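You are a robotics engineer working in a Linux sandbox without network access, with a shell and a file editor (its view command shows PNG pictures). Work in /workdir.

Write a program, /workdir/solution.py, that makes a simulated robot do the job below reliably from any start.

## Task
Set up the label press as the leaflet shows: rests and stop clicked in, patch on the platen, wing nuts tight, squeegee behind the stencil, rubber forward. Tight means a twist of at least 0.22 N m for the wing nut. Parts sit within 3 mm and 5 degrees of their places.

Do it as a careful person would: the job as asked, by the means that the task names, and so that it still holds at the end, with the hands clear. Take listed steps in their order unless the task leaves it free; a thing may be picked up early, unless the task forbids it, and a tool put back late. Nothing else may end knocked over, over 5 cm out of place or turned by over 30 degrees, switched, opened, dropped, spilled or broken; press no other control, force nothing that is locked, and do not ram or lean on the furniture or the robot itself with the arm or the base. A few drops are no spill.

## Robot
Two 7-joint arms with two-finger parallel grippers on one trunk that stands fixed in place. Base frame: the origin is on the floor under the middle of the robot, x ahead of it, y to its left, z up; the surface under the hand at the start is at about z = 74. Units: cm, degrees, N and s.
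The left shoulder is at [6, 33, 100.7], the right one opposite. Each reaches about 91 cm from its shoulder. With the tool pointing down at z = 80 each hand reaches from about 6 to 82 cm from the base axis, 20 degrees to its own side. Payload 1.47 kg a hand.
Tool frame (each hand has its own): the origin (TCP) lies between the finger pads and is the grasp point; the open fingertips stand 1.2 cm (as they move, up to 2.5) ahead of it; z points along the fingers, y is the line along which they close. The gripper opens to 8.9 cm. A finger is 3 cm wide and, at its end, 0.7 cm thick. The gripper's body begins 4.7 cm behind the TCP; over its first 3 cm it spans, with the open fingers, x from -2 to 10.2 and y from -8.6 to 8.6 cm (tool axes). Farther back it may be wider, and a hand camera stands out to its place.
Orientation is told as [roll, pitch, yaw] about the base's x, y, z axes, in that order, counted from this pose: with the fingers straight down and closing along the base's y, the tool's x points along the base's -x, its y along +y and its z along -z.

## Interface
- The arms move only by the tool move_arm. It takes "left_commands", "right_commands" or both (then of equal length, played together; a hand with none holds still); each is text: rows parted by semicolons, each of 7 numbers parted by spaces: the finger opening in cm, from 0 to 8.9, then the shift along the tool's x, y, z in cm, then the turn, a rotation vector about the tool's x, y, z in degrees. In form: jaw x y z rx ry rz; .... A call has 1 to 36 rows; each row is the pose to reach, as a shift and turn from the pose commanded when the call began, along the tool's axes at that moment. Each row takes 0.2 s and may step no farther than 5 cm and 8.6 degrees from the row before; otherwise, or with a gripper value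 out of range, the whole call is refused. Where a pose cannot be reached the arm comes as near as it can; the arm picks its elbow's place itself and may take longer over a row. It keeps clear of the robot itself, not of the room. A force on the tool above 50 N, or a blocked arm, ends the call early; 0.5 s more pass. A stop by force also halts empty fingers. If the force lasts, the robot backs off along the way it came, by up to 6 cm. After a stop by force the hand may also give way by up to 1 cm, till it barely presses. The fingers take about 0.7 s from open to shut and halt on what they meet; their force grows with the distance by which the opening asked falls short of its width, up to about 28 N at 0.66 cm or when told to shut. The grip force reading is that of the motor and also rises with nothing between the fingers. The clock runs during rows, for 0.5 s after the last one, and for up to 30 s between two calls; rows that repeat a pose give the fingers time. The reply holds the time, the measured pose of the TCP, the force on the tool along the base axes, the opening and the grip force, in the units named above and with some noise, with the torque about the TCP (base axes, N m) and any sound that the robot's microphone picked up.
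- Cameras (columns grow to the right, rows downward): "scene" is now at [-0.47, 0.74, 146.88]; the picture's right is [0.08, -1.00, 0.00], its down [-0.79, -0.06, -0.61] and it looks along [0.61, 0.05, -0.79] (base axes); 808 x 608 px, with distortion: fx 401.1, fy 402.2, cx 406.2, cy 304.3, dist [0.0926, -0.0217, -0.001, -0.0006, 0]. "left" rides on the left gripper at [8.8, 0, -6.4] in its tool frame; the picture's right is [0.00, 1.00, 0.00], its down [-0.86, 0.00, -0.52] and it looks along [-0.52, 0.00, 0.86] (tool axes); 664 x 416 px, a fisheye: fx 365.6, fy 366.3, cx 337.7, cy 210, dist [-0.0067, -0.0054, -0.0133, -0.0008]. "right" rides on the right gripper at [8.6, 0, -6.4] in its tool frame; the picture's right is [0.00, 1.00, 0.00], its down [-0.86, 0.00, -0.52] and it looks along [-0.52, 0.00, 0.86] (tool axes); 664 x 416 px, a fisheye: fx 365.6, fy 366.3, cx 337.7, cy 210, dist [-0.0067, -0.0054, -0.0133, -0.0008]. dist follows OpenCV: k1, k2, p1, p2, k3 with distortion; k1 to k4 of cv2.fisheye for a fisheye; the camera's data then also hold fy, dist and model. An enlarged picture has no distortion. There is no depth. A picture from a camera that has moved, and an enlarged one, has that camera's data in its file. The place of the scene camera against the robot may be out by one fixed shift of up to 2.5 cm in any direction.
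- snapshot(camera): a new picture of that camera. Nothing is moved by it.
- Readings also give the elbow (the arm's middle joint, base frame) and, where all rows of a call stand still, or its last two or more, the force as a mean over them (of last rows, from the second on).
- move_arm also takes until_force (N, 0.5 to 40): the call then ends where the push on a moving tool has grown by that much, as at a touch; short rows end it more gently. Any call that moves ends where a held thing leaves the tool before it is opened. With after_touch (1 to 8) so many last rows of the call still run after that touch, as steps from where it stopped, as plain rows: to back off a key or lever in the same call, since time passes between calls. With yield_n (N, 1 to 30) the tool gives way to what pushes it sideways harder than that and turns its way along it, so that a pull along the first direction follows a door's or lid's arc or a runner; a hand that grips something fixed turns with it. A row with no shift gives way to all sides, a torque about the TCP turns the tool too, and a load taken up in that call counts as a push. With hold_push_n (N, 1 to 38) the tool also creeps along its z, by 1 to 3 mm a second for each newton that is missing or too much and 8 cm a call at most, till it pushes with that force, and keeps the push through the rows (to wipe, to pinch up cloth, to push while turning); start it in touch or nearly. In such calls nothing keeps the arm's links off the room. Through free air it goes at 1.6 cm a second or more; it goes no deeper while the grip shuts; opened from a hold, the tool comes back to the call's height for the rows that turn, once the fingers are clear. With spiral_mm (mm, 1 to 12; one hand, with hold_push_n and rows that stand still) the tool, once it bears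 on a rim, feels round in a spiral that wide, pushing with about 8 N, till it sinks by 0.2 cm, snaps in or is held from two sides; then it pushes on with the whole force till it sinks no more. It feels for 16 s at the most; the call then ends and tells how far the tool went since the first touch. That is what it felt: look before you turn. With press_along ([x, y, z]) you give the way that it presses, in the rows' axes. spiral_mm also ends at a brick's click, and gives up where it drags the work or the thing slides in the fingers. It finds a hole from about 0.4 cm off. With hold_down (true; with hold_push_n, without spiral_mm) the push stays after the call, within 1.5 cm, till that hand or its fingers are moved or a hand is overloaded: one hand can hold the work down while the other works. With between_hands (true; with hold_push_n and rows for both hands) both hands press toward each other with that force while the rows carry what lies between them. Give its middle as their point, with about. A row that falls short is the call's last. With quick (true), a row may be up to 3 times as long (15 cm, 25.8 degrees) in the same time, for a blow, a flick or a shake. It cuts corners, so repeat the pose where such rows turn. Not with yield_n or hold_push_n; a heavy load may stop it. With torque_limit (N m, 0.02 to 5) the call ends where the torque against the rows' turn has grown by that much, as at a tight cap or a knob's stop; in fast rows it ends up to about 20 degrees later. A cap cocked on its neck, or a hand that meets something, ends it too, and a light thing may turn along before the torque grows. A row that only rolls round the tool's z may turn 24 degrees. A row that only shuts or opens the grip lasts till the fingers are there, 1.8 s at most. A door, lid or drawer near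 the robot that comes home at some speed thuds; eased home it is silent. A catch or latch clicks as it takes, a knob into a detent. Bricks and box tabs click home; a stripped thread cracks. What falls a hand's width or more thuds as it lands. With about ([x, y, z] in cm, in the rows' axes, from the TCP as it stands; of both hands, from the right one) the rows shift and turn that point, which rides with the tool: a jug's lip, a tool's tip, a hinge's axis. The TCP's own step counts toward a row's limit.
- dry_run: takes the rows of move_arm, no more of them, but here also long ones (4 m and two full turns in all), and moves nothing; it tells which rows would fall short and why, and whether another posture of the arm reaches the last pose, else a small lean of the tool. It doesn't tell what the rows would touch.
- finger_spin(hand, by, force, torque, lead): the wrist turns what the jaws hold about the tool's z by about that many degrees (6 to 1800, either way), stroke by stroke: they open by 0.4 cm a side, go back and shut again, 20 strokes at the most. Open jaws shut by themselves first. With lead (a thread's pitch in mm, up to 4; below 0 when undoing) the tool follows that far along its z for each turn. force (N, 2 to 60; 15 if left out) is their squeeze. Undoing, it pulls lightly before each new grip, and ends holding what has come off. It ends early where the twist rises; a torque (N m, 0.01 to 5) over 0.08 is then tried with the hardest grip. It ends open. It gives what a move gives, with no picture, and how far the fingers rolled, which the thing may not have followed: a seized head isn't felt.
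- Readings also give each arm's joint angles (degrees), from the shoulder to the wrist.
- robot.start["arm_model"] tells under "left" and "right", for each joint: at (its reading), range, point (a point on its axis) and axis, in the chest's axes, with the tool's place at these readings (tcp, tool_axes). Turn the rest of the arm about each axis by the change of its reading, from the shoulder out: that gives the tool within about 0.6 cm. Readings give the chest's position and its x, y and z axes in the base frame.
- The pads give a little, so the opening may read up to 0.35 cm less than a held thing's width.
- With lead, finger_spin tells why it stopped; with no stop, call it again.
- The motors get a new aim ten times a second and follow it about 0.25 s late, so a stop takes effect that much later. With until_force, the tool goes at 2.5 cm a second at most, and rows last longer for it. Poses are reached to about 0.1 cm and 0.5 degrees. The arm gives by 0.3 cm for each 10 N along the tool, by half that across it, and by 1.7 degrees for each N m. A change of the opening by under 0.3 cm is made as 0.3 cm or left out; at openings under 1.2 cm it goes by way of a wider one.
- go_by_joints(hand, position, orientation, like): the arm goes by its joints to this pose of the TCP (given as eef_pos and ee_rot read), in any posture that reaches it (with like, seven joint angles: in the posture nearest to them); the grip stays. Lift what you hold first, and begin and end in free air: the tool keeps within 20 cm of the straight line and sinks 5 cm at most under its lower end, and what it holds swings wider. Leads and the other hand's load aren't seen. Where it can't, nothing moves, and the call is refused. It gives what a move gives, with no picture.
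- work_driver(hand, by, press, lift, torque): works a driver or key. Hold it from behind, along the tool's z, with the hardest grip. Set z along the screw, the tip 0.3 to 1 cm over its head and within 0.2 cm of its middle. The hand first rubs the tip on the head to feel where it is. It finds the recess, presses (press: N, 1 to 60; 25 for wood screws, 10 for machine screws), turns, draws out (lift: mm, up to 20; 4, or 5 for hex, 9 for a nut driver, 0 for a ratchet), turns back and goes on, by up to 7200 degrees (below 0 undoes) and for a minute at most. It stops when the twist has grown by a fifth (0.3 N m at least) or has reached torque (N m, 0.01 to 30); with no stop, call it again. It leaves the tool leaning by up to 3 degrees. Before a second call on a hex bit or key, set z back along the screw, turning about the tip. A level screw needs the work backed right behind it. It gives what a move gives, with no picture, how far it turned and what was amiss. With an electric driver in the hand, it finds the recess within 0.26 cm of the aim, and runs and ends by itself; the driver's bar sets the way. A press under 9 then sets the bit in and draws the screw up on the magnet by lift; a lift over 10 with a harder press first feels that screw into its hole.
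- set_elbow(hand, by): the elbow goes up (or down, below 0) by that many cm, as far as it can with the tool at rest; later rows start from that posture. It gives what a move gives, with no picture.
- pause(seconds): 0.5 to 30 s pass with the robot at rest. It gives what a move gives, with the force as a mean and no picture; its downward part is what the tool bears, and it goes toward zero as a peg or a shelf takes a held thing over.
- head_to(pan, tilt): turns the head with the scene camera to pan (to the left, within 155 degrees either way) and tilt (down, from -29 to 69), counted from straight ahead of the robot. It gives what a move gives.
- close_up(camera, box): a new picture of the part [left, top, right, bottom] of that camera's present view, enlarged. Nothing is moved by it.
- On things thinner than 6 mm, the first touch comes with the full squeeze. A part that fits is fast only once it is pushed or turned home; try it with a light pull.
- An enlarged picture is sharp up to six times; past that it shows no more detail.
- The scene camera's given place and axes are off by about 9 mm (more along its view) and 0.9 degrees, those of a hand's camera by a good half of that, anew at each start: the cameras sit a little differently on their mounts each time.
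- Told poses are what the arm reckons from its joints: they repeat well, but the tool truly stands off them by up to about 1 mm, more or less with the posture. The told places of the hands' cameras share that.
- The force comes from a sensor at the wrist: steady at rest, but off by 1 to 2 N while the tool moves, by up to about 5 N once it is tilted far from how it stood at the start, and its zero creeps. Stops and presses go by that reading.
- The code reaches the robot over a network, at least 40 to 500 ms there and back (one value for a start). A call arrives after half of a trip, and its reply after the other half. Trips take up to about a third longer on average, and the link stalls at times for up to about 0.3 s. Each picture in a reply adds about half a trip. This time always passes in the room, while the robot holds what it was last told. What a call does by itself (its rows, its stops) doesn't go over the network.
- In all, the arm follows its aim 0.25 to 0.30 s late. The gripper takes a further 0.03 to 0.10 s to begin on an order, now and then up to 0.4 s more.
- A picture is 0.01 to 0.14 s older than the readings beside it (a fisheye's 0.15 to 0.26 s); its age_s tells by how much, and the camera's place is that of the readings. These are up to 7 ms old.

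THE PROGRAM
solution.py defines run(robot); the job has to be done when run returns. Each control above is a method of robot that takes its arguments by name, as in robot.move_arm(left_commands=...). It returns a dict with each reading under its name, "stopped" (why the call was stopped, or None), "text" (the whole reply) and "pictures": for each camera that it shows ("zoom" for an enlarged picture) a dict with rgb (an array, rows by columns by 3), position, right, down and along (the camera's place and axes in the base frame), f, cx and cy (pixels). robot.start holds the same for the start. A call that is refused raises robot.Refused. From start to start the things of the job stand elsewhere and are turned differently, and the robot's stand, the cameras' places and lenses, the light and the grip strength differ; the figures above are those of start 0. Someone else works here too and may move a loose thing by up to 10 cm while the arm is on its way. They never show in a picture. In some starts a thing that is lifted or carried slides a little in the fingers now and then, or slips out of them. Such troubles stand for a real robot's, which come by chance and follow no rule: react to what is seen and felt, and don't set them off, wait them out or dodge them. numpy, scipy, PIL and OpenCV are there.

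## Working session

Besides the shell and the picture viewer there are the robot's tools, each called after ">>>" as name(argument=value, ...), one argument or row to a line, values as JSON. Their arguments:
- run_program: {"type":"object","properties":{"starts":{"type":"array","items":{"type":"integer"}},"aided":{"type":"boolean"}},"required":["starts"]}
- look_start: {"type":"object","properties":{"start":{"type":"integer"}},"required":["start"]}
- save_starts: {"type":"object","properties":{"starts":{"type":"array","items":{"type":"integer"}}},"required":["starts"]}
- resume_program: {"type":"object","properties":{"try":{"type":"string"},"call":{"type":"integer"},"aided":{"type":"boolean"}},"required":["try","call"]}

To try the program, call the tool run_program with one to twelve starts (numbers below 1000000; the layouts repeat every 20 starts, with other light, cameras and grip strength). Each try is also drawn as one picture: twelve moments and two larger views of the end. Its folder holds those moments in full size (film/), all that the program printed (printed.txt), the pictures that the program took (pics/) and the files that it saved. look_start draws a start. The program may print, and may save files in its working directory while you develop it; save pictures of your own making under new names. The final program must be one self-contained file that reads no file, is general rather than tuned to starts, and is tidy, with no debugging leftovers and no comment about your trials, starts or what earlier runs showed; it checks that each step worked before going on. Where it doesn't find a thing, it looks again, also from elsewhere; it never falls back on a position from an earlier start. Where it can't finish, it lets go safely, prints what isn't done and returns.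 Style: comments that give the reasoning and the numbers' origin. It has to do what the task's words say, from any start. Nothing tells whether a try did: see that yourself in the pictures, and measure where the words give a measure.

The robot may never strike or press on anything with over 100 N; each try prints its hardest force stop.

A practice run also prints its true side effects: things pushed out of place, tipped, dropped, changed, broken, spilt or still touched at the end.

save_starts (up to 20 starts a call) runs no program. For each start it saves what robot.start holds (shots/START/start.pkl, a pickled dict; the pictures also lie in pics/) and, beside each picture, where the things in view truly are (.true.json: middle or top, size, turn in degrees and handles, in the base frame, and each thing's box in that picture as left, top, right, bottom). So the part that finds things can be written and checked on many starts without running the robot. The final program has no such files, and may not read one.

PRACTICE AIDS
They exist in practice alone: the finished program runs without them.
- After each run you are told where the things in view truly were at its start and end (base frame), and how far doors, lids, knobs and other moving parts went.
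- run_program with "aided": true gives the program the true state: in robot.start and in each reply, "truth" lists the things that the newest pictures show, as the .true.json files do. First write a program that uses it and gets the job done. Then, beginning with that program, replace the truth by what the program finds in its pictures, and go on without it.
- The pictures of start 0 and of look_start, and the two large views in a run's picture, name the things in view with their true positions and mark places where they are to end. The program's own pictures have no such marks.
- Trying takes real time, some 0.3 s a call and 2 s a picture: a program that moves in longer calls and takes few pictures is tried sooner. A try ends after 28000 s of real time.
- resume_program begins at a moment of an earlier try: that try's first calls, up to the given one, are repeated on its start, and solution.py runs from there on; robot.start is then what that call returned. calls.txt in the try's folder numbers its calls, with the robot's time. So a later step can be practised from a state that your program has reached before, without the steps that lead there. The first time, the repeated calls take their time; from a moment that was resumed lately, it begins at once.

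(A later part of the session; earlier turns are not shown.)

```bash
cd /workdir; cat src/c_vision.py src/d_finding.py
```

```text
# ---------------------------------------------------------------------------------------------
# Seeing: pictures, and fitting shapes to their edges
# ---------------------------------------------------------------------------------------------

@functools.lru_cache(maxsize=None)
def hand_shape(gap, whole=True):
    """The whole hand, or only what its own camera can see of it."""
    return Shape(hand_solids(gap)[:None if whole else 7], step=0.8)


def pad_outline(gap):
    """The pads, with only those edges that stand free against the room: their last 2.8 cm."""
    pads = Shape([pad - (0, 0, 0.1) for pad in finger_solids(gap)[::2]], step=0.15)
    pads.sharp[:] = False
    pads.normals[0][pads.points[:, 2] < fingertip(gap) - 2.8] = 0
    pads.normals[1][pads.points[:, 2] < fingertip(gap) - 2.8] = 0
    return pads


FINE = 4096  # many pictures are held at once, so their slopes are kept as integers of this unit


class View:
    """An enlarged picture of a hand camera (a plain pinhole), with the hand's state."""

    def __init__(self, picture, arm):
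        self.arm, self.hand, self.gap = arm, arm.pose.copy(), round(arm.gap, 1)
        self.rgb, self.focal = picture["rgb"], picture["f"]
        self.centre = np.array([picture["cx"], picture["cy"]])
        self.told = shift(*picture["position"])
        axes = np.c_[picture["right"], picture["down"], picture["along"]]
        self.told[:3, :3] = Rotation.from_matrix(axes).as_matrix()
        # In logarithms, shade changes only the first channel, the brightness; the other two
        # are red against green and green against blue.
        red, green, blue = cv2.split(np.log(cv2.GaussianBlur(np.float32(self.rgb), (0, 0), 1) + 6))
        tones = cv2.merge([(red + green + blue) / 3, red - green, green - blue])
        self.tones = np.float16(tones)
        self.slopes = [np.int16(cv2.Sobel(tones * np.float32([1, 2, 2]), -1, *axis, scale=FINE / 8))
                       for axis in ((1, 0), (0, 1))]
        self.cover([])

    def cover(self, things, lids=()):
        """Masks, for the search by colour, the hand, and these things where no lid is over them."""
        self.maps, self.mask = {}, np.ones(self.rgb.shape[:2], np.uint8)
        for value, group in ((0, things), (1, lids), (0, [(hand_shape(self.gap, False), self.hand)])):
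            for shape, pose in group:
                for solid in shape.solids:
                    fill(self.mask, self.pixels(carry(pose, solid)), value)
        self.mask = cv2.erode(self.mask, np.ones((5, 5)))

    @property
    def camera(self):
        return self.told @ self.arm.mount

    def project(self, local):
        """The pixels of points given in the camera's frame."""
        return self.centre + self.focal * local[..., :2] / np.maximum(local[..., 2:], 0.1)

    def pixels(self, points):
        return self.project(carry(inv(self.camera), points))

    def ground(self, pixels, height):
        """Where the sight lines of these pixels meet the level plane at this height."""
        camera, pixels = self.camera, np.atleast_2d(pixels)
        rays = np.c_[(pixels - self.centre) / self.focal, np.ones(len(pixels))] @ camera[:3, :3].T
        return camera[:3, 3] + rays * (height - camera[2, 3]) / np.minimum(rays[:, 2:], -1e-3)

    def holds(self, pixels, margin=4):
        return ((pixels > margin) & (pixels < np.array(self.rgb.shape[1::-1]) - margin)).all(-1)

    def clear(self, points, others, swell=0.1):
        """Which points lie in the picture, hidden neither by the hand nor by the other things."""
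        clear, eye = self.holds(self.pixels(points)), self.camera[:3, 3]
        for shape, pose in [(hand_shape(self.gap, False), self.hand), *others]:
            back = inv(pose)
            clear[clear] = ~shape.hides(carry(back, eye), carry(back, points[clear]), swell)
        return clear

    def edges(self, shape, pose, others):
        """The shape's edge samples that show: its outline, and its sharp edges that face us."""
        eye = carry(inv(pose), self.camera[:3, 3])
        sight = unit(eye - shape.points)
        one, two = [(sight * normal).sum(1) > 0 for normal in shape.normals]
        shows = (one != two) | (one & shape.sharp)
        shows[shows] = ~shape.hides(eye, shape.points[shows], -0.02)
        if others is not None:
            shows[shows] = self.clear(carry(pose, shape.points[shows]), others)
        return shows

    def contrast(self, pixels, normals):
        """How sharply the colour changes along the normals, less its change across them."""
        across, down = [sample(slope, pixels) / FINE for slope in self.slopes]
        x, y = normals[..., :1], normals[..., 1:]
        return np.maximum(norm(across * x + down * y, axis=-1)
                          - 0.7 * norm(down * x - across * y, axis=-1), 0)


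def sample(image, pixels):
    return cv2.remap(image, np.float32(pixels), None, cv2.INTER_LINEAR)


def fill(canvas, corners, value):
    cv2.fillConvexPoly(canvas, cv2.convexHull(np.int32(np.clip(corners, -4e3, 4e3) * 8)), value, 8, 3)


def edge_normals(view, shape, shows, local):
    """The pixels of the chosen edge samples, and the normals of the edges in the picture."""
    pixels = view.project(carry(local, shape.points[shows]))
    along = unit(view.project(carry(local, shape.points[shows] + 0.01 * shape.along[shows])) - pixels)
    return pixels, along[:, ::-1] * (1, -1)


def align(sights, spread, reach):
    """Finds the unknowns that lay shapes best on the edges in pictures.

    A sight is (view, shape, placing, others): placing(unknowns) gives the shape's pose in the
    camera's frame, others may hide it. The unknowns start at zero, within their spread. Every
    edge near a sample pulls at it, the nearer the more; the range of that pull shrinks from
    reach (cm) to 0.2 mm. Returns the unknowns and the share of samples that found an edge.
    """
    spread = np.asarray(spread, float)
    unknowns, share = np.zeros(len(spread)), 0.0
    for width in np.geomspace(reach, 0.02, 2 + int(np.log2(reach / 0.02))):
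        rows = [edge_rows(*sight, unknowns, spread, width) for sight in sights]
        rows = [row for row in rows if row]
        if not rows:
            break
        slopes, offsets, weights, widths = [np.concatenate(column) for column in zip(*rows)]
        step = np.zeros(len(spread))
        for _ in range(6):
            pull = weights * np.exp(-0.5 * ((offsets - (slopes @ step)[:, None]) / widths) ** 2)
            pull /= pull.sum(1, keepdims=True) + 0.1
            share = pull.sum(1).mean()
            pull /= widths ** 2
            step = np.linalg.solve(slopes.T * pull.sum(1) @ slopes + np.diag(spread ** -2.0),
                                   slopes.T @ (pull * offsets).sum(1) - unknowns / spread ** 2)
        unknowns += step
    return unknowns, share


def edge_rows(view, shape, placing, others, unknowns, spread, width):
    """For each sample: how the unknowns move it along its normal, and the edges found there."""
    local = placing(unknowns)
    shows = view.edges(shape, view.camera @ local, others)
    if shows.sum() < 5:
        return None
    points = shape.points[shows]
    pixels, normals = edge_normals(view, shape, shows, local)
    slopes = np.stack([((view.project(carry(placing(unknowns + 1e-3 * delta), points)) - pixels)
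                        * normals).sum(1) / 1e-3 for delta in np.eye(len(spread))], axis=1)
    widths = np.maximum(width * view.focal / carry(local, points)[:, 2:], 0.8)
    steps = np.linspace(-1, 1, 41) * np.maximum(3 * widths, 6)
    profile = view.contrast(pixels[:, None] + steps[..., None] * normals[:, None], normals[:, None])
    before, here, after = profile[:, :-2], profile[:, 1:-1], profile[:, 2:]
    peaks = (here > before) & (here >= after)
    vertex = 0.5 * (before - after) / np.minimum(before - 2 * here + after, -1e-6)
    offsets = steps[:, 1:-1] + peaks * vertex * (steps[:, 1:2] - steps[:, :1])
    # Wood grain stays under a contrast of about 0.03 a pixel; real edges lie well over it.
    return slopes, offsets, peaks * here ** 2 / (here ** 2 + 0.05 ** 2), widths


# ---------------------------------------------------------------------------------------------
# Finding things by their colours
# ---------------------------------------------------------------------------------------------

# Red against green and green against blue, counted from the table's own colour, which takes the
# colour cast of light and camera out. Two tints also have a range of brightness, counted likewise.
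TINTS = {
    "red": (0.75, 0.0), "orange": (0.40, 0.55), "yellow": (0.06, 0.80), "green": (-0.85, 0.22),
    "violet": (-0.07, -0.67), "grey": (-0.18, -0.18), "black": (-0.18, -0.18),
    "paper": (-0.14, -0.16), "pine": (0.05, 0.24), "brown": (0.18, 0.13), "board": (0.01, 0.13),
}
BRIGHTNESS = {"paper": (0.15, 9), "black": (-9, -0.05)}

UPRIGHT = np.eye(4)


class Kind:
    """A sort of thing: its shape, its solids' tints (the first is the one to look for), and the
    ways it can rest on a level surface, each with the turn after which it looks the same."""

    def __init__(self, shape, tints, restings):
        self.shape, self.tints, self.restings = shape, tints, restings


def on_its_side(radius, middle, roll=0):
    return shift(z=radius) @ turn(y=90) @ turn(z=roll) @ shift(z=-middle)


def head_down(height, tilt=179):
    """Just short of 180 degrees, its x still points down, as on its side."""
    return shift(z=height) @ turn(y=tilt)


IN_HOLDER = shift(z=0.8)
ON_PATCH_REST = shift(z=1.6)

# Each face of a thing's hull that lies under its centre of mass is a resting: a part that has
# slipped may land on any. On its side a nut rolls till a wing touches, or tips onto both wings.
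KINDS = {
    "rest": Kind(SHAPES["rest"], ["red", "grey"],
                 [(IN_HOLDER, 0), (head_down(3.7), 0), (on_its_side(0.9, 2.4), 360)]),
    "stop": Kind(SHAPES["stop"], ["yellow", "grey"], [(IN_HOLDER, 0), (on_its_side(0.8, 3.2), 360)]),
    "platen": Kind(SHAPES["platen"], ["grey", "green", "green"],
                   [(UPRIGHT, 180), (on_its_side(2.8, 0.9), 360)]),
    "patch": Kind(SHAPES["patch"], ["black"], [(ON_PATCH_REST, 180), (UPRIGHT, 180)]),
    "spacer": Kind(SHAPES["spacer"], ["orange"], [(UPRIGHT, 0), (on_its_side(1.2, 0.4), 180)]),
    "screen": Kind(SHAPES["screen"], ["violet"] + 4 * ["pine"], [(UPRIGHT, 360)]),
    "bar": Kind(SHAPES["bar"], ["grey"], [(UPRIGHT, 180), (on_its_side(1.2, 0.5), 180)]),
    "nut": Kind(SHAPES["nut"], 3 * ["yellow"],
                [(UPRIGHT, 180), (head_down(2.3), 180), (head_down(1.4, 122), 360)]
                + [(on_its_side(0.9, 1.15, roll), 360) for roll in (-19, 19, 0)]),
    "squeegee": Kind(SHAPES["squeegee"], ["green", "brown"],
                     [(UPRIGHT, 360), (on_its_side(2.1, 0.8), 180)]),
    "holder": Kind(SHAPES["holder"], ["pine"], [(UPRIGHT, 180)]),
}

# Of the press only the flat parts count here, so that its image keeps its form as it slides.
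SOCKETS = Shape([rod(1.05, BOARD_TOP, 1.9, *socket) for socket in RED_SOCKETS + [YELLOW_SOCKET]])
FITTINGS = Shape(PRESS.solids[1:4], step=2)
PRESS_KIND = Kind(Shape(PRESS.solids[:2] + SOCKETS.solids, step=2),
                  ["board", "grey", "red", "red", "yellow"], [(UPRIGHT, 360)])


def likeness(view, tint):
    """For each pixel, from -1 to 1, whether it has this tint; 0 where the view is masked."""
    if tint not in view.maps:
        tones = np.float32(view.tones) - view.arm.table_tones
        colour, (least, most) = np.float32(TINTS[tint]), BRIGHTNESS.get(tint, (-9, 9))
        part = tones[..., 1:] @ colour / (colour @ colour)
        astray = np.abs(tones[..., 1:] @ (unit(colour)[::-1] * np.float32([1, -1])))
        allowed = 0.05 + 0.2 * norm(colour) * np.clip(part, 0.7, 1.5)
        alike = np.float32(np.clip(np.minimum.reduce([
            5 * (part - 0.5), 5 * (2.1 - part), 4 * (1 - astray / allowed),
            10 * (tones[..., 0] - least), 10 * (most - tones[..., 0])]), -1, 1))
        if tint == "paper":  # without specks, and with the leaflet's drawings filled in
            alike = cv2.morphologyEx(alike, cv2.MORPH_OPEN, np.ones((5, 5)))
            alike = cv2.morphologyEx(alike, cv2.MORPH_CLOSE, np.ones((41, 41)))
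        view.maps[tint] = np.int8(100 * view.mask * alike)
    return view.maps[tint] * np.float32(0.01)


class Chart:
    """A square of the picture, redrawn on a level plane, in which to slide a thing's image."""

    def __init__(self, view, kind, pose, span):
        self.kind, self.eye = kind, view.camera[:3, 3]
        self.centre = carry(pose, kind.shape.solids[0].mean(0))
        self.cell = kind.shape.radius / 24
        self.half, self.span = 36, int(span / self.cell)
        steps = np.arange(-self.half - self.span, self.half + self.span + 1) * self.cell
        pixels = view.pixels(self.centre + np.stack(np.meshgrid(steps, steps, [0.0]), -1)[:, :, 0])
        self.maps = {tint: sample(likeness(view, tint), pixels) for tint in kind.tints}

    def weights(self, pose):
        """An image of weights for each tint: half of them ask for the right tints inside the
        thing's image, half for the absence of its main tint around it."""
        labels = np.zeros((2 * self.half + 1,) * 2, np.uint8)
        solids = [carry(pose, solid) for solid in self.kind.shape.solids]
        names = list(self.maps)
        for index in np.argsort([solid[:, 2].max() for solid in solids]):
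            rays = solids[index] - self.eye
            flat = self.eye + rays * (self.centre[2] - self.eye[2]) / np.minimum(rays[:, 2:], -1)
            fill(labels, (flat - self.centre)[:, :2] / self.cell + self.half,
                 names.index(self.kind.tints[index]) + 1)
        around = (cv2.dilate(labels, np.ones((7, 7))) > 0) & (labels == 0)
        inside = [labels == index + 1 for index in range(len(self.maps))]
        roots = np.sqrt([part.sum() + 1e-6 for part in inside])
        weights = [part / root / roots.sum() for part, root in zip(inside, roots)]
        weights[0] -= around / max(around.sum(), 1)
        return np.float32(weights) / 2

    def slide(self, pose):
        """The best agreement, from -1 to 1, and the shifted pose that has it."""
        total = sum(cv2.matchTemplate(tinted, weights, cv2.TM_CCORR)
                    for tinted, weights in zip(self.maps.values(), self.weights(pose)))
        _, score, _, place = cv2.minMaxLoc(total)
        return score, shift(*(np.array(place) - self.span) * self.cell) @ pose


def shown(view, shape, pose, others):
    """The share of a thing that a picture holds; 0 if it is far off or much of it is hidden."""
    points = carry(pose, shape.points[::len(shape.points) // 40])
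    share = view.clear(points, []).mean() if norm(view.camera[:3, 3] - pose[:3, 3]) < 65 else 0
    return share if share > 0.4 and view.clear(points, others, -0.1).mean() > 0.6 * share else 0


def agreement(views, kind, pose, others):
    """How well a thing at this pose explains the colours, over all pictures that show it."""
    shares = [shown(view, kind.shape, pose, others) for view in views]
    return sum(Chart(view, kind, pose, kind.shape.radius / 12).slide(pose)[0]
               for view, share in zip(views, shares) if share) / max(sum(shares), 0.8)


def score_of(views, kind, pose, others, share):
    """Up to 1: how sure a find is, by its colours and by the share of its edges that were found."""
    return 0.7 * agreement(views, kind, pose, others) + 0.3 * share


def guesses(view, kind, pixel, level, span):
    """Poses in which a thing on this level would best match the colours near a pixel. Colour
    alone may not tell its front from its back, so the best of each facing is given."""
    for resting, period in kind.restings:
        middle = carry(resting, kind.shape.solids[0].mean(0))
        place = shift(*view.ground(pixel, level + middle[2])[0, :2], level)
        centred = shift(*-middle[:2]) @ resting
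        chart = Chart(view, kind, place @ centred, span)
        fits = sorted((chart.slide(place @ turn(z=yaw) @ centred)
                       for yaw in range(0, period or 1, 15 if kind.shape.radius < 4 else 6)),
                      key=lambda fit: -fit[0])
        turned = [fit for fit in fits if (fit[1][:3, :3] * fits[0][1][:3, :3]).sum() < 0]
        yield from (pose for score, pose in fits[:1] + turned[:1]
                    if score > max(0.3, fits[0][0] - 0.15))


def blobs(view, kind, level):
    """The middles of the patches of the kind's main tint that are of a plausible size."""
    tinted = cv2.morphologyEx(np.uint8(likeness(view, kind.tints[0]) > 0), cv2.MORPH_OPEN,
                              np.ones((3, 3)))
    _, _, stats, middles = cv2.connectedComponentsWithStats(tinted)
    size = np.sort(np.ptp(kind.shape.solids[0], axis=0))
    depths = carry(inv(view.camera), view.ground(middles, level + 1))[:, 2]
    areas = stats[:, cv2.CC_STAT_AREA] * (depths / view.focal) ** 2 / (size[1] * size[2])
    return middles[1:][((areas > 0.2) & (areas < 8) & (depths < 60))[1:]]


def settle(views, shape, pose, others, reach, free=(1, 1, 0, 0, 0, 5)):
    """Fits a pose to the edges, about the shape's middle and within the spread that free gives
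    (shifts, then turns): (pose, share of its edges found)."""
    free = np.array(free, float)

    def moved(step):
        return about_middle(shape, pose, step @ np.eye(6)[free > 0])

    step, share = align([(view, shape, lambda step, back=inv(view.camera): back @ moved(step), others)
                         for view in views], free[free > 0], reach)
    return moved(step), share


def fit_level(views, kind, pose, others):
    return settle(views, kind.shape, pose, others, 0.06 + kind.shape.radius / 30)


def fit_aslant(views, kind, pose, others):
    """Fits a thing that may lean on others: in shrinking steps by its colours, then by its edges."""
    shape, best = kind.shape, agreement(views, kind, pose, others)
    for angle in (12, 6, 3):
        steps = np.diag([shape.radius * np.radians(angle)] * 3 + [angle] * 3)
        for _ in range(8):
            poses = [about_middle(shape, pose, step) for step in (*steps, *-steps)]
            scores = [agreement(views, kind, pose, others) for pose in poses]
            if max(scores) <= best:
                break
            best, pose = max(scores), poses[np.argmax(scores)]
    return settle(views, shape, pose, others, 0.1 + shape.radius / 20, (1, 1, 1, 10, 10, 10))


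def rank(views, kind, poses, others, count, fit=fit_level):
    """Of guessed poses, the best few fitted to the edges: [(score up to 1, pose)], best first."""
    distinct, results = [], []
    for score, pose in sorted(((agreement(views, kind, pose, others), pose) for pose in poses),
                              key=lambda fit: -fit[0]):
        corners = carry(pose, kind.shape.corners)
        if score > 0.35 and all(np.abs(corners - other).max() > 0.4 + kind.shape.radius / 8
                                for other in distinct):
            distinct.append(corners)
            pose, share = fit(views, kind, pose, others)
            results.append((score_of(views, kind, pose, others, share), pose))
            if len(results) == count:
                break
    return sorted(results, key=lambda result: -result[0])


def find_leaflet(views, press):
    """The leaflet's pose behind the press: the place where there is paper just inside its lower
    and side edges, and none just outside."""
    def on_sheet(across, up):
        return 0.585 * up, across, 0.811 * up

    pairs = np.array([(on_sheet(y, 1.5), (-1.5, y, 0)) for y in range(-18, 19, 4)]
                     + [(on_sheet(19.5 * side, up), on_sheet(22.5 * side, up))
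                        for side in (-1, 1) for up in range(2, 20, 3)])
    poses = np.array([press @ shift(x, y) @ turn(z=yaw) for x, y, yaw in itertools.product(
        np.arange(0, 26, 1.5), np.arange(-27, 28, 1.5), range(-36, 37, 4))])
    points = np.einsum("nij,kj->nki", poses[:, :3, :3], pairs.reshape(-1, 3)) + poses[:, None, :3, 3]
    scores = 0
    for view in views:
        paper = sample(likeness(view, "paper"), view.pixels(points))
        inside, outside = paper[:, 0::2], paper[:, 1::2]
        scores = scores + ((inside - outside) * np.abs(inside * outside)).sum(1)
    return settle(views, LEAFLET, poses[np.argmax(scores)], [], 0.8)[0]
```

```bash
cd /workdir; cat src/e_arm.py src/f_bench.py src/g_survey.py
```

```text
# ---------------------------------------------------------------------------------------------
# An arm
# ---------------------------------------------------------------------------------------------

OPEN = 8.9
DOWN = turn(y=180)  # the tool with its fingers straight down and its camera toward the robot
EYE, GAZE = np.array([8.6, 0, -6.4]), np.array([-0.518, 0, 0.855])  # the camera, in tool axes


class Trouble(Exception):
    """A step went otherwise than planned; the text says what was seen or felt."""


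def rows_needed(start, goal, stride=4.0):
    """The way's length in rows, kept well within a row's limits of 5 cm and 8.6 degrees."""
    step = inv(start) @ goal
    return max(norm(step[:3, 3]) / stride, norm(turn_of(step)) / 6.5)


def slant_of(tool):
    """The angle of the fingers from straight down."""
    return np.degrees(np.arccos(np.clip(-tool[2, 2], -1, 1)))


def between(start, goal, stride=4.0):
    """Poses along the straight way to the goal."""
    way, spin = goal[:3, 3] - start[:3, 3], turn_of(inv(start) @ goal)
    parts = np.linspace(0, 1, int(rows_needed(start, goal, stride)) + 2)[1:]
    return [shift(*way * part) @ start @ turn(*spin * part) for part in parts]


class Arm:
    def __init__(self, robot, side):
        self.robot, self.side, self.sign = robot, side, 1 if side == "right" else -1
        self.model = {key: np.array(value) for key, value in robot.start["arm_model"][side].items()}
        self.chest = shift(*robot.start["chest position"])
        self.shoulder = carry(self.chest, self.model["point"][0])
        self.limits = (self.model["range"] + (4, -4)).T
        self.mount = np.eye(4)  # how the camera truly sits against its told pose
        self.press = self.table_tones = None  # the press's pose and the table's colour, to this arm
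        self.jaw = OPEN  # the opening asked
        self.load = self.grip = self.width = None  # what it holds, its pose in the tool, the gap
        self.seen = None  # the load's pose in the tool as the camera made it out
        self.sounds = ""  # what the microphone has picked up during this arm's calls
        self.read(robot.start)
        self.aim = self.pose  # the pose last commanded

    def read(self, reply):
        self.reply = reply
        self.pose = shift(*reply[self.side + "_eef_pos"])
        self.pose[:3, :3] = Rotation.from_euler("xyz", reply[self.side + "_ee_rot"], True).as_matrix()
        self.pose = self.pose @ DOWN
        self.joints = np.array(reply[self.side + "_joint angles"])
        self.gap = reply[self.side + "_finger_gap"]
        self.force = np.array(reply[self.side + "_contact_force"])
        self.torque = np.array(reply[self.side + "_wrist_torque"])

    def call(self, control, **arguments):
        """Runs a control of the robot; returns why it stopped early, or None."""
        self.read(getattr(self.robot, control)(**arguments))
        self.sounds += str(self.reply.get("heard", ""))
        if control != "pause":
            self.aim = self.pose
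        return self.reply["stopped"]

    def rows(self, steps, **options):
        """Runs rows, each a shift and a rotation vector in the tool's axes.

        Rows count from the pose last commanded, so that is kept track of: the joints stick, and
        counting from the measured pose would double their lag of 0.5 mm. Where the two poses lie
        far apart, the robot has changed its aim or fallen short, and the measured one is taken.
        """
        aim = self.aim @ nudge(steps[-1])
        text = "; ".join(" ".join(f"{value:.4f}" for value in (self.jaw, *step)) for step in steps)
        stopped = self.call("move_arm", **{self.side + "_commands": text}, **options)
        if not stopped and "hold_push_n" not in options and rows_needed(aim, self.pose, 0.25) < 1:
            self.aim = aim
        return stopped

    def play(self, poses, **options):
        """Moves through poses; twenty rows keep a call's turn well under 180 degrees."""
        for first in range(0, len(poses), 20):
            steps = [six_of(inv(self.aim) @ pose) for pose in poses[first:first + 20]]
            stopped = self.rows(steps, **options)
            if stopped:
                return stopped
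        return None

    def move(self, goal, stride=4.0, **options):
        return self.play(between(self.aim, goal, stride), **options)

    def home_in(self, goal):
        """Goes to a near pose, and makes up for the joints' lag, by halves so as not to swing."""
        self.move(goal, 1.0)
        for _ in range(3):
            if rows_needed(self.pose, goal, 0.08) < 1:
                break
            self.aim = self.aim @ nudge(six_of(inv(self.aim) @ self.pose) / 2)
            self.play([goal])

    def set_jaw(self, opening):
        self.jaw = min(opening, OPEN)
        return self.rows([np.zeros(6)] * 2)

    def look(self, half=220):
        """A picture of the middle of the camera's field, 2 * half of its pixels wide."""
        self.call("pause", seconds=0.5)  # a picture is up to 0.26 s older than its readings
        column, row = 338, 210
        box_ = [column - half, max(row - half, 0), column + half, min(row + half, 416)]
        return View(self.robot.close_up(camera=self.side, box=box_)["pictures"]["zoom"], self)

    def chain(self, joints):
        """The tool's pose at these joint angles, and each joint's point and axis."""
        pose, points, axes = self.chest, [], []
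        for axis, point, angle in zip(self.model["axis"], self.model["point"], joints - self.model["at"]):
            points.append(carry(pose, point))
            axes.append(pose[:3, :3] @ axis)
            hinge = turn(*axis * angle)
            hinge[:3, 3] = point - hinge[:3, :3] @ point
            pose = pose @ hinge
        tool = shift(*self.model["tcp"])
        tool[:3, :3] = self.model["tool_axes"].T
        return pose @ tool, np.array(points), np.array(axes)

    def azimuth(self, point):
        return np.degrees(np.arctan2(point[1] - self.shoulder[1], point[0] - self.shoulder[0]))

    def posture(self, goal, seed=None):
        """Joint angles that reach the pose, or None. Damped least squares, by default from the
        plain posture with the elbow up in the upright plane through the wrist."""
        if seed is None:
            azimuth, upright = self.azimuth(carry(goal, (0, 0, -20))), goal @ DOWN
            yaw = np.degrees(np.arctan2(upright[1, 0] - upright[0, 1], upright[0, 0] + upright[1, 1]))
            seed = (self.sign * azimuth, 5, 0, 105, 0, 75, wrap(self.sign * (azimuth - yaw) - 180))
        joints = np.array(seed, float)
        for _ in range(40):
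            joints = np.clip(joints, *self.limits)
            pose, points, axes = self.chain(joints)
            miss = np.r_[goal[:3, 3] - pose[:3, 3], 20 * np.radians(turn_of(goal @ inv(pose)))]
            if norm(miss) < 0.02:
                return joints
            slopes = np.vstack([np.cross(axes, pose[:3, 3] - points).T, 20 * axes.T])
            for _ in range(2):  # the second time without the joints that are at their limits
                step = np.degrees(slopes.T @ np.linalg.solve(slopes @ slopes.T + np.eye(6), miss))
                slopes[:, np.where(step < 0, joints <= self.limits[0], joints >= self.limits[1])] = 0
            joints = joints + step * 20 / max(20, *np.abs(step))
        return None

    def sweep(self, start, goal):
        """The tool's poses as all joints turn evenly from one pose to the other, or None. Unlike
        the straight way, it never winds the wrist past its limit."""
        first, last = self.posture(start, self.joints), self.posture(goal)
        if first is None or last is None:
            return None
        poses = [self.chain(joints)[0] for joints in np.linspace(first, last, 9)]
        count = int(8 * max(map(rows_needed, poses, poses[1:]))) + 2
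        return [self.chain(joints)[0] for joints in np.linspace(first, last, count)]

    def resume_posture(self):
        """Rows let the elbow drift, which costs reach and wrist range; this brings it back."""
        joints = self.posture(self.pose)
        if joints is not None and np.abs(joints - self.joints).max() > 12:
            angles = Rotation.from_matrix((self.pose @ DOWN)[:3, :3]).as_euler("xyz", True)
            with contextlib.suppress(self.robot.Refused):
                self.call("go_by_joints", hand=self.side, position=self.pose[:3, 3].tolist(),
                          orientation=angles.tolist(), like=joints.tolist())

    def upright(self, point, twist):
        """The tool pointing down at a point, with the camera turned by twist from the shoulder's
        side; the wrist allows twists from about 15 to 345."""
        return shift(*point) @ turn(z=self.azimuth(point) - self.sign * twist) @ DOWN

    def aimed(self, point, distance, twist, pitch):
        """The tool's pose from which the camera looks at a point; pitch steepens its gaze."""
        return self.upright(point, twist) @ turn(y=pitch) @ shift(*-(EYE + distance * GAZE))


# ---------------------------------------------------------------------------------------------
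# The bench: what stands where, and how the hands get round it
# ---------------------------------------------------------------------------------------------

class Thing:
    def __init__(self, name, pose):
        self.name, self.shape, self.pose = name, SHAPES[name], pose
        self.placed = False

    @property
    def middle(self):
        return carry(self.pose, self.shape.middle)


class Bench:
    def __init__(self, robot):
        self.arms = [Arm(robot, "right"), Arm(robot, "left")]
        self.level = 74.0  # the table's height as the task gives it, until it is measured
        self.press = self.leaflet = None
        self.plate_angle = 70.0  # as the leaflet's first picture has it, until it is measured
        self.things = []
        self.errand = self.arms[0], self.arms[0].pose  # the arm last sent somewhere, and where to
        self.mishaps = []  # the errands on which the present step has failed so far

    def listen(self):
        for arm in self.arms:
            arm.sounds = ""

    def heard(self, sound):
        """Whether the microphone has picked this up since listening began."""
        return any(sound in arm.sounds for arm in self.arms)

    def obstacles(self, but=None):
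        """(shape, pose) of all that is known to stand on the table."""
        held = [arm.load for arm in self.arms]
        found = [(thing.shape, thing.pose) for thing in self.things if thing not in [but, *held]]
        if self.press is not None:
            found += [(PRESS, self.press), (PLATE, self.press @ hinged(self.plate_angle))]
        return found + ([] if self.leaflet is None else [(LEAFLET, self.leaflet)])

    def room(self, shape, pose, but=None, cap=3.0):
        """How much room a shape at this pose has, up to cap."""
        cap = min(cap, lowest(shape, pose) - self.level)
        for other in self.obstacles(but):
            cap = room_between(shape, pose, *other, cap)
        return cap

    @staticmethod
    def bodies(arm, pose):
        """The shapes that go with the tool at this pose: the hand and what it holds."""
        hand = [(hand_shape(round(arm.gap, 1)), pose)]
        return hand + ([(arm.load.shape, pose @ arm.grip)] if arm.load else [])

    def tool_room(self, arm, pose):
        return min(self.room(*body) for body in self.bodies(arm, pose))

    def route(self, arm, goal):
        """Two runs of poses that lead to the goal: up and across with 2 cm of room, and down.

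        The lowest way is taken, so that what slips out falls least; 4.5 cm clears any loose part
        that someone has moved. Failing that, the hand also draws back toward the shoulder, which
        lets it rise higher and keeps it off the leaflet.
        """
        def aloft(pose, height, retreat):
            rise = self.level + height - min(lowest(*body) for body in self.bodies(arm, pose))
            back = retreat * unit((arm.shoulder - pose[:3, 3])[:2])
            return shift(*back, max(rise, 0)) @ pose

        def is_clear(poses, needed):
            return all(self.tool_room(arm, pose) >= needed for pose in poses)

        leaving, arriving = [min(self.tool_room(arm, pose), 2.0) - 0.3 for pose in (arm.pose, goal)]
        for retreats in ((0, 0), (0, 8), (8, 0), (8, 8), (18, 18)):
            for height in (4.5, 8, 12, 17):
                start, end = aloft(arm.pose, height, retreats[0]), aloft(goal, height, retreats[1])
                across = is_clear([start, end], 2.0) and arm.sweep(start, end)
                if (across and is_clear(across, 2.0)
                        and is_clear(between(arm.pose, start, 1.5), leaving)
                        and is_clear(between(end, goal, 1.5), arriving)):
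                    return between(arm.pose, start) + across[1:]
        raise Trouble(f"the {arm.side} hand has no clear way to {goal[:3, 3].round()}")

    def travel(self, arm, goal):
        """Brings a hand to the goal, after getting the other one out of the way."""
        for other in self.arms:
            if other is not arm:
                self.park(other)
        self.errand = arm, goal
        self.go(arm, goal)

    def go(self, arm, goal):
        stopped = arm.play(self.route(arm, goal))
        if not stopped:
            arm.resume_posture()
            stopped = arm.move(goal)
        if stopped or rows_needed(arm.pose, goal, 1.0) > 1:
            raise Trouble(f"the {arm.side} hand did not get to {goal[:3, 3].round()}: {stopped}")

    def berth(self, arm):
        """Beside its shoulder, 26 cm over the table, a hand is clear of the work and the other."""
        return arm.upright((28, -42 * arm.sign, self.level + 26), 25)

    def park(self, arm):
        if rows_needed(arm.pose, self.berth(arm)) > 1:
            self.go(arm, self.berth(arm))

    def lookouts(self, arm, point, distance, twists):
        """Poses that the arm reaches, with room, and from which its camera sees the point."""
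        back = inv(self.leaflet)
        for twist in twists:
            for pitch in (8, -8, -22):
                pose = arm.aimed(point, distance, twist, pitch)
                if (not LEAFLET.hides(carry(back @ pose, EYE), carry(back, [point]), 0.5)[0]
                        and self.room(hand_shape(OPEN), pose) >= 3 and arm.posture(pose) is not None):
                    yield pose
                    break

    def look_from(self, arm, pose, half=220):
        if arm.jaw < OPEN:
            arm.set_jaw(OPEN)
        self.travel(arm, pose)
        return arm.look(half)

    def inspect(self, point, distance, count=2, arm=None):
        """Pictures of a point from different sides, taken by the nearer arm unless one is given."""
        arm = arm or min(self.arms, key=lambda arm: norm(arm.shoulder - point))
        poses = self.lookouts(arm, point, distance, (25, 115, 205, 295, 70, 335))
        return [self.look_from(arm, pose) for pose in itertools.islice(poses, count)]


# ---------------------------------------------------------------------------------------------
# Taking stock of the table
# ---------------------------------------------------------------------------------------------

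STOCK = {"rest": 2, "stop": 1, "platen": 1, "patch": 1, "spacer": 2, "screen": 1, "bar": 1,
         "nut": 2, "squeegee": 1}

# Places (x, outward y, twist) 32 cm over the table, above the leaflet's top. From the first three
# each hand sees its half of what the arms can reach; the others are for looking again.
OVERVIEW = [(40, 6, 50), (40, 32, 15), (58, 28, 15)]
SECOND_LOOK = [(58, 8, 70), (45, 42, 300), (55, 25, 120), (42, 15, 190)]

# True matches score from 0.6 up in the overview and from 0.7 up at close range; a place that is
# only checked scores under 0.4 when it is empty.
PRESENT, LIKELY, SURE = 0.45, 0.55, 0.65


def overview(bench, places):
    views = []
    for arm in bench.arms:
        for x, y, twist in places:
            pose = arm.upright((x, -y * arm.sign, bench.level + 32), twist)
            if arm.posture(pose) is not None:
                views.append(bench.look_from(arm, pose, 272))
    return views


def table_tones(views, level):
    """The table's colour: the median over the strip of it that lies before the robot."""
    grid = np.array(list(itertools.product(range(30, 60), range(-45, 45), [level])))
    tones = [sample(np.float32(view.tones), view.pixels(grid[view.clear(grid, [])])[None])[0]
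             for view in views]
    return np.median(np.vstack(tones), axis=0)


def find_press(views, level):
    """The press's rough pose, sought within 25 cm of the middle of both arms' reach, or None."""
    middle = np.array([48, 0, level + BOARD_TOP])
    poses = [pose for view in views if view.holds(view.pixels(middle))
             for pose in guesses(view, PRESS_KIND, view.pixels(middle), level, 25)]
    ranked = rank(views, PRESS_KIND, poses, [], 3)
    return ranked[0][1] if ranked and ranked[0][0] > 0.4 else None


def calibrate(bench, arm, views):
    """Finds how the camera sits on the hand, and where the press is, to about half a millimetre.

    Seen from four sides, the press must come out in one place, and the pads must lie where the
    tool's frame has them; the spreads are the errors that the task gives for the cameras.
    """
    pads, press = pad_outline(round(arm.gap, 1)), bench.press
    for reach in (0.6, 0.1):
        def press_at(unknowns):
            return press @ nudge([*unknowns[6:9], 0, 0, unknowns[9]])

        def sight(view, shape, pose_at, others):
            return view, shape, lambda u: inv(view.camera @ nudge(u[:6])) @ pose_at(u), others

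        plate = [(PLATE, press @ hinged(bench.plate_angle))]
        unknowns, share = align([sight(view, PRESS, press_at, plate) for view in views]
                                + [sight(view, pads, lambda _, hand=view.hand: hand, None)
                                   for view in views], [0.6] * 3 + [0.7] * 3 + [1, 1, 1, 2], reach)
        arm.mount, press = arm.mount @ nudge(unknowns[:6]), press_at(unknowns)
    if share < 0.35:
        raise Trouble(f"the press's edges don't fit the {arm.side} hand's pictures")
    arm.press = bench.press = press


def measure_plate(bench, views):
    """The hinge plate's angle: of fits from several first guesses, the one with most edges."""
    def fit(guess):
        (change,), share = align(
            [(view, PLATE, lambda u, back=inv(view.camera) @ view.arm.press: back @ hinged(guess + u[0]),
              [(PRESS, view.arm.press)]) for view in views], [10], 0.3)
        return share, guess + change

    bench.plate_angle = max(fit(guess) for guess in range(0, 100, 12))[1]


def take_stock(bench):
    """Finds the press, the leaflet and every part, and calibrates both hand cameras."""
    views = overview(bench, OVERVIEW)
    for arm in bench.arms:
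        arm.table_tones = table_tones([view for view in views if view.arm is arm], bench.level)
    bench.press = find_press(views, bench.level)
    if bench.press is None:
        views += overview(bench, SECOND_LOOK)
        bench.press = find_press(views, bench.level)
    if bench.press is None:
        raise Trouble("the press is not to be seen")
    bench.leaflet = find_leaflet(views, bench.press)

    close = []
    for arm in bench.arms[::-1]:
        close += bench.inspect(carry(bench.press, (-14, 0, BOARD_TOP)), 27, 4, arm)
        calibrate(bench, arm, [view for view in views + close if view.arm is arm])
    bench.level = np.mean([arm.press[2, 3] for arm in bench.arms])
    bench.leaflet = find_leaflet(views, bench.press)
    measure_plate(bench, close)
    enter_finds(bench, views, [*STOCK, "holder"])
    for name in STOCK:
        complete(bench, name)


def missing(bench, name):
    return STOCK.get(name, 1) - sum(thing.name == name for thing in bench.things)


def support(bench, points):
    """The height of the highest broad, level surface under each point."""
    tops = np.full(len(points), bench.level)
    for shape, pose in bench.obstacles():
        local = carry(inv(pose), points)
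        for solid in shape.solids if pose[2, 2] > 0.999 and shape is not LEAFLET else []:
            if np.ptp(solid, axis=0)[:2].min() > 2:
                over = ((solid.min(0) < local) & (local < solid.max(0)))[:, :2].all(1)
                tops[over] = np.maximum(tops[over], pose[2, 3] + solid[:, 2].max())
    return tops


def levels_under(bench, view, pixel):
    """The levels of the surfaces that the sight line of this pixel meets, besides the table's."""
    heights = bench.level + np.arange(0, 9, 0.25)
    tops = support(bench, view.ground(np.tile(pixel, (len(heights), 1)), heights[:, None] + 0.5))
    return set(tops[np.abs(tops - heights) <= 0.13]) - {bench.level}


def is_vacant(bench, shape, pose):
    """Whether a find lies within the arms' range, and not where another thing is known to be."""
    def core(shape, pose):  # a point inside it, off its middle, where there may be a hole
        return carry(pose, [0.7 * shape.solids[0].mean(0) + 0.3 * shape.solids[0][0]])

    x, y, _ = core(shape, pose)[0]
    return 15 < x < 95 and abs(y) < 75 and all(
        other.distance(core(shape, inv(place) @ pose), 0.1) > 0
        and shape.distance(core(other, inv(pose) @ place), 0.1) > 0
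        for other, place in bench.obstacles())


def lookalikes(bench, kind):
    """The known things that have a kind's main tint, or nearly; and what lies over them."""
    found = [(LEAFLET, bench.leaflet)] + [(thing.shape, thing.pose) for thing in bench.things
                                          if KINDS.get(thing.name, PRESS_KIND).tints[0] == kind.tints[0]]
    if kind.tints[0] not in ("grey", "black"):
        return found + [(SOCKETS, bench.press)], []
    return (found + [(FITTINGS, bench.press), (PLATE, bench.press @ hinged(bench.plate_angle))],
            [(thing.shape, thing.pose) for thing in bench.things if thing.name == "screen" and thing.placed])


def finds(bench, views, name, earlier):
    """[(score, pose)] of things of this name that the views show and that aren't known yet.

    A thing is sought on the table and at its earlier poses. After a mishap it may also have come
    to lie on other things, or aslant at any height; that fits more freely, and so counts for less.
    """
    def guessed(view, pixel, levels):
        return [(level, pose) for level in levels
                for pose in guesses(view, kind, pixel, level, 1 + kind.shape.radius / 2)
                if is_vacant(bench, kind.shape, pose)]

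    kind, others = KINDS[name], bench.obstacles()
    resting, aslant = [thing.pose for thing in earlier if thing.name == name], []
    for view in views:
        view.cover(*lookalikes(bench, kind))
        for pixel in blobs(view, kind, bench.level):
            resting += [pose for _, pose in guessed(view, pixel, [bench.level])]
            if bench.mishaps:
                resting += [pose for level, pose in guessed(view, pixel, levels_under(bench, view, pixel))
                            if abs(support(bench, carry(pose, [kind.shape.middle]))[0] - level) < 0.2]
                aslant += [pose for _, pose in guessed(view, pixel, bench.level + np.arange(0.5, 9, 1.5))]
    count = 2 * STOCK.get(name, 1)
    return rank(views, kind, resting, others, 4 + count) + [
        (score - 0.04, pose) for score, pose in rank(views, kind, aslant, others, 2 + count, fit_aslant)]


def enter_finds(bench, views, names, least=LIKELY, earlier=()):
    """Enters the missing things of these names, surest first: one spot holds only one thing."""
    found = [(score, name, pose) for name in names for score, pose in finds(bench, views, name, earlier)]
    for score, name, pose in sorted(found, key=lambda find: -find[0]):
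        if score > least and missing(bench, name) and is_vacant(bench, SHAPES[name], pose):
            bench.things.append(Thing(name, pose))
            if name == "patch" and abs(pose[2, 3] - bench.level - ON_PATCH_REST[2, 3]) < 0.1:
                bench.things = [thing for thing in bench.things if thing.name != "patch rest"]
                bench.things.append(Thing("patch rest", pose @ inv(ON_PATCH_REST)))


def complete(bench, name):
    """Looks for what is missing of this name: over the whole table, and then from elsewhere."""
    views = []
    for places in (OVERVIEW, SECOND_LOOK):
        if missing(bench, name):
            views += overview(bench, places)
            enter_finds(bench, views, [name])
    if missing(bench, name):
        raise Trouble(f"a {name} is not to be seen")
```

```bash
cd /workdir; cat src/h_plan.py
```

```text
# ---------------------------------------------------------------------------------------------
# Choosing arm and grasp
# ---------------------------------------------------------------------------------------------

Grasp = collections.namedtuple("Grasp", "pose width cost")  # pose: the tool in the thing's frame
Plan = collections.namedtuple("Plan", "cost arm grasp goal")

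ANY_YAW = range(0, 360, 30)
HOVER = 6.0  # how far over its grasp the hand takes its last look, and lifts the thing to

# Grasps from above: (width, the fingertips' place on the thing, yaws, cost). Yaw 0 closes along
# the thing's y. The tips go as deep as what it stands on allows, as it may slide in the grip. The
# squeegee is held high, because the ribs on the fingers' backs must stay over the screen's frame.
ACROSS, ALONG = (0, 180), (90, 270)
GRASPS = {
    "rest": [(1.8, (0, 0, 2.0), ANY_YAW, 0)],
    "stop": [(1.6, (0, 0, 2.6), ANY_YAW, 0)],
    "platen": [(5.6, (0, y, 0.3), ALONG, abs(y)) for y in (0, -2, 2, -5.5, 5.5)],
    "patch": [(5.2, (0, 0, -0.08), ALONG, 0)]
    + [(5.2, (0, y, 0.06), ALONG, 1 + abs(y)) for y in (0, -2.5, 2.5)],
    "spacer": [(2.4, (0, 0, 0.1), ANY_YAW, 0)],
    "screen": [(3.2, (7.8, 0, 0.3), ALONG, 0), (2.2, (-8.3, 0, 0.45), ALONG, 2)]
    + [(2.2, (x, y, 0.45), ACROSS, 1 + abs(x)) for x in (0, -4, 3) for y in (-8.9, 8.9)],
    "bar": [(2.4, (0, y, 0.1), ALONG, abs(y)) for y in (0, -2.5, 2.5, -6, 6)],
    "nut": [(4.16, (0, 0, 0.8), ACROSS, 0), (0.44, (0, 0, 1.35), ALONG, 1.5)],
    "squeegee": [(4.2, (0, 0, 0.72), ALONG, 0)]
    + [(4.2, (0, y, 0.2), ALONG, 2 + abs(y)) for y in (0, -3, 3)],
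}

# Grasps of a thing on its side, whose x then points down: (width, the fingertips' place, yaws,
# the fingers' slant from its axis). A pad is 3.2 cm wide; these places keep its one corner off
# the table as the thing lies, and its other corner off the ground once the thing is stood up.
# The later ones of each thing only serve to fetch it out of a tight spot, or, with a slant over
# 90 degrees, to lay it on its side when it has landed head down.
SIDE_GRASPS = {
    "rest": [(1.8, (0.7, 0, 2.5), ACROSS, 90), (1.8, (0.0, 0, 2.35), ACROSS, 60),
             (1.8, (-0.6, 0, 1.8), ACROSS, 30), (3.7, (0.7, 0, 1.85), ALONG, 90),
             (1.8, (-0.45, 0, 2.6), ACROSS, 140)],
    "stop": [(1.6, (0.6, 0, 3.2), ACROSS, 90), (1.6, (-0.1, 0, 2.6), ACROSS, 60),
             (1.6, (-0.7, 0, 2.2), ACROSS, 30), (5.2, (0.6, 0, 2.6), ALONG, 90)],
    "spacer": [(2.4, (0.5, 0, 1.1), ACROSS, 90), (2.4, (0.5, 0, -0.3), ACROSS, 90),
               (0.8, (0.3, 0, 0.4), ALONG, 90)],
    "nut": [(4.16, (0.85, 0, 1.9), ACROSS, 90), (4.16, (0.85, 0, 0.9), ACROSS, 90),
            (2.3, (0.72, 0, 1.15), ALONG, 90), (4.16, (-0.05, 0, 2.55), ACROSS, 122),
            (4.16, (-1.1, 0, 1.95), ACROSS, 180)],
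    "platen": [(1.8, (-0.8, 0, 0.9), ALONG, 90)],
    "bar": [(1.0, (-0.2, y, 0.5), ALONG, 90) for y in (0, -3, 3)],
    "squeegee": [(1.6, (0.3, y, 0.8), ALONG, 90) for y in (0, -3, 3)],
}


def leaning(radius, angle):
    return shift(x=radius) @ turn(y=angle) @ shift(x=-radius)


# On the edge of its foot, a nut tips upright from up to 45 degrees, the flat parts from about 70.
# So they may be let go leaning, and the hand that took them from above stays off the table.
LEANING = {"nut": leaning(0.9, 27), "spacer": leaning(1.2, 52), "platen": leaning(2.8, 55),
           "bar": leaning(1.2, 55), "squeegee": leaning(2.1, 55)}


def is_upright(pose):
    return pose[2, 2] > 0.7


def unroll(pose):
    """The turn about its own axis after which the x of a thing on its side points down."""
    return turn(z=np.degrees(np.arctan2(-pose[2, 1], -pose[2, 0])))


def grasps(name, pose):
    def tool(width, tips, yaw, slant=0):
        return shift(*tips) @ turn(y=-slant) @ turn(z=yaw) @ DOWN @ shift(z=-fingertip(width))

    if not is_upright(pose):
        return [Grasp(unroll(pose) @ tool(width, tips, yaw, slant), width, 0)
                for width, tips, yaws, slant in SIDE_GRASPS.get(name, []) for yaw in yaws]
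    found = [Grasp(tool(width, tips, yaw), width, cost)
             for width, tips, yaws, cost in GRASPS[name] for yaw in yaws]
    if SHAPES[name].radius < 3:  # narrower than a pad, so the pad can stand aside from an obstacle
        found += [Grasp(grasp.pose @ shift(x=x), grasp.width, grasp.cost + 1.5)
                  for grasp in found for x in (-0.8, 0.8)]
    for grasp in list(found):
        if name == "squeegee" and grasp.cost == 0:  # the high hold has none of the pads to spare
            continue
        if name != "patch":  # a shallower hold
            found.append(Grasp(grasp.pose @ shift(z=-0.3), grasp.width, grasp.cost + 4))
        for side in (-1, 1):  # leaning by 12 degrees, over a corner of the pads, gains 5 cm of reach
            corner = shift(1.5 * side, 0, fingertip(grasp.width))
            found.append(Grasp(grasp.pose @ corner @ turn(y=-12 * side) @ inv(corner), grasp.width,
                               grasp.cost + 5))
    return sorted(found, key=lambda grasp: grasp.cost)


def drawn_up(tool, height):
    """The tool drawn up by this height, as steeply as the plane of its pads allows."""
    return shift(*height * unit((0, 0, 1) - tool[2, 1] * tool[:3, 1])) @ tool


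def opening_at(bench, thing, tool, width):
    """The opening for fingers round a thing of this width, with the room to their sides; the
    widest that leaves as much room outside them as inside, or failing that the best."""
    def rate(spare):
        opening = round(min(width + 2 * spare, OPEN), 1)
        if bench.room(hand_shape(opening), tool, thing, 0.1) < 0.03:
            return -1, opening
        return min(spare, bench.room(hand_shape(opening), drawn_up(tool, 0.6), thing, 0.7)), opening

    best = rate(0.7)
    return best if best[0] > 0.5 else max(best, rate(0.45), rate(0.25))


def effort(bench, arm, thing, tool, width, rise):
    """The cost of having the tool here, and rise above it: infinite without reach or room."""
    berth = bench.berth(bench.arms[arm is bench.arms[0]])
    if norm((berth - tool)[:2, 3]) < 24:  # the robot would keep it off the other hand, parked there
        return np.inf
    joints = arm.posture(tool)
    if joints is None or arm.posture(shift(z=rise) @ tool, joints) is None:
        return np.inf
    room, _ = opening_at(bench, thing, tool, width)
    if room < 0.1:
        return np.inf
    # A stretched elbow (joint 4 under 50 degrees) and a wrist near its limit leave no reserve.
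    strain = max(50 - joints[3], 0) / 15 + max(abs(joints[6]) - 140, 0) / 15 + abs(joints[6]) / 1000
    failures = sum(other is arm and rows_needed(goal, tool, 5.0) < 2 for other, goal in bench.mishaps)
    return 6 * (0.7 - room) + strain + abs(tool[1, 3] - arm.shoulder[1]) / 100 + 2 * failures


def free_spots(bench, thing):
    """Places on the table with 4 cm of room all round the thing, each at least 10 cm from the
    ones before, nearest first. The table's edge isn't known, so none lies nearer to the robot
    than the things on it do."""
    reach = thing.shape.radius + 4
    disc = Shape([rod(reach, 0.1, 3)], step=2)
    nearest = min(carry(pose, shape.corners)[:, 0].min() for shape, pose in bench.obstacles())
    spots = [np.array([x, y, bench.level]) for x in np.arange(nearest + reach - 3, 70, 2.5)
             for y in np.arange(-45, 46, 2.5)]
    taken = []
    for spot in sorted(spots, key=lambda spot: norm(spot - (40, 0, bench.level))):
        if (all(norm(spot - other) >= 10 for other in taken)
                and bench.room(disc, shift(*spot), thing, 0.05) > 0):
            taken.append(spot)
            yield shift(*spot)


class Planner:
    """Weighs the ways to bring a thing to one of its goals, where it must be able to rise."""

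    def __init__(self, bench, thing, goals, rise):
        self.bench, self.thing, self.goals, self.rise, self.known = bench, thing, goals, rise, {}

    def effort(self, arm, tool, width, rise):
        key = (arm.side, width, rise, *tool.round(2).flat)
            self.known[key] = effort(self.bench, arm, self.thing, tool, width, rise)

    def cheapest(self, pose, options, goals, rise):
        best = Plan(np.inf, None, None, None)
        for grasp, arm in itertools.product(options, self.bench.arms):
            if grasp.cost >= best.cost:
                break
            first = grasp.cost + self.effort(arm, pose @ grasp.pose, grasp.width, HOVER)
            for goal in goals if first < best.cost else []:
                total = first + self.effort(arm, goal @ grasp.pose, grasp.width, rise)
                if total < best.cost:
                    best = Plan(total, arm, grasp, goal)
        return best if best.arm else None

    def direct(self, pose):
        """The cheapest way from this pose to a goal in one grasp, or None. To be turned, a nut
        has to be held by its wing tips and from straight above."""
        options = grasps(self.thing.name, pose)
        if self.thing.name == "nut":
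            options = [grasp for grasp in options if grasp.cost == 0 and is_upright(pose)]
        return self.cheapest(pose, options, self.goals, self.rise)

    def stopover(self):
        """A first move to a free spot: to stand a thing up, to turn it round for another grasp,
        or to pass it to the other arm. A spot from which one grasp leads to the goal comes first.
        Returns the plan and the pose in which the thing will rest, or None."""
        name, pose = self.thing.name, self.thing.pose
        ways = [(UPRIGHT, UPRIGHT, True)]  # how it is let go, how it rests, whether it is the last stop
        if not is_upright(pose):
            roll = inv(unroll(pose))
            lying = KINDS[name].restings[-1][0] @ roll
            ways = [(LEANING[name] @ roll, UPRIGHT, last) for last in (True, False) if name in LEANING]
            ways += [(lying, lying, name not in LEANING)]
            if name == "nut":  # on its head it is too low for a slanted grasp, and is only toppled
                ways += [(head_down(2.1, 150) @ roll, head_down(1.4, 122) @ roll, False)]
        options, spots = grasps(name, pose), list(itertools.islice(free_spots(self.bench, self.thing), 8))
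        for (release, resting, last), spot in itertools.product(ways, spots):
            found = []
            for place in (spot @ turn(z=yaw) for yaw in range(0, 360, 45)):
                first = self.cheapest(pose, options, [place @ release], 4.0)
                second = first and self.direct(place @ resting) if last else first
                if second:
                    found.append((first.cost + second.cost, first, place @ resting))
            if found:
                return min(found, key=lambda way: way[0])[1:]
        return None
```

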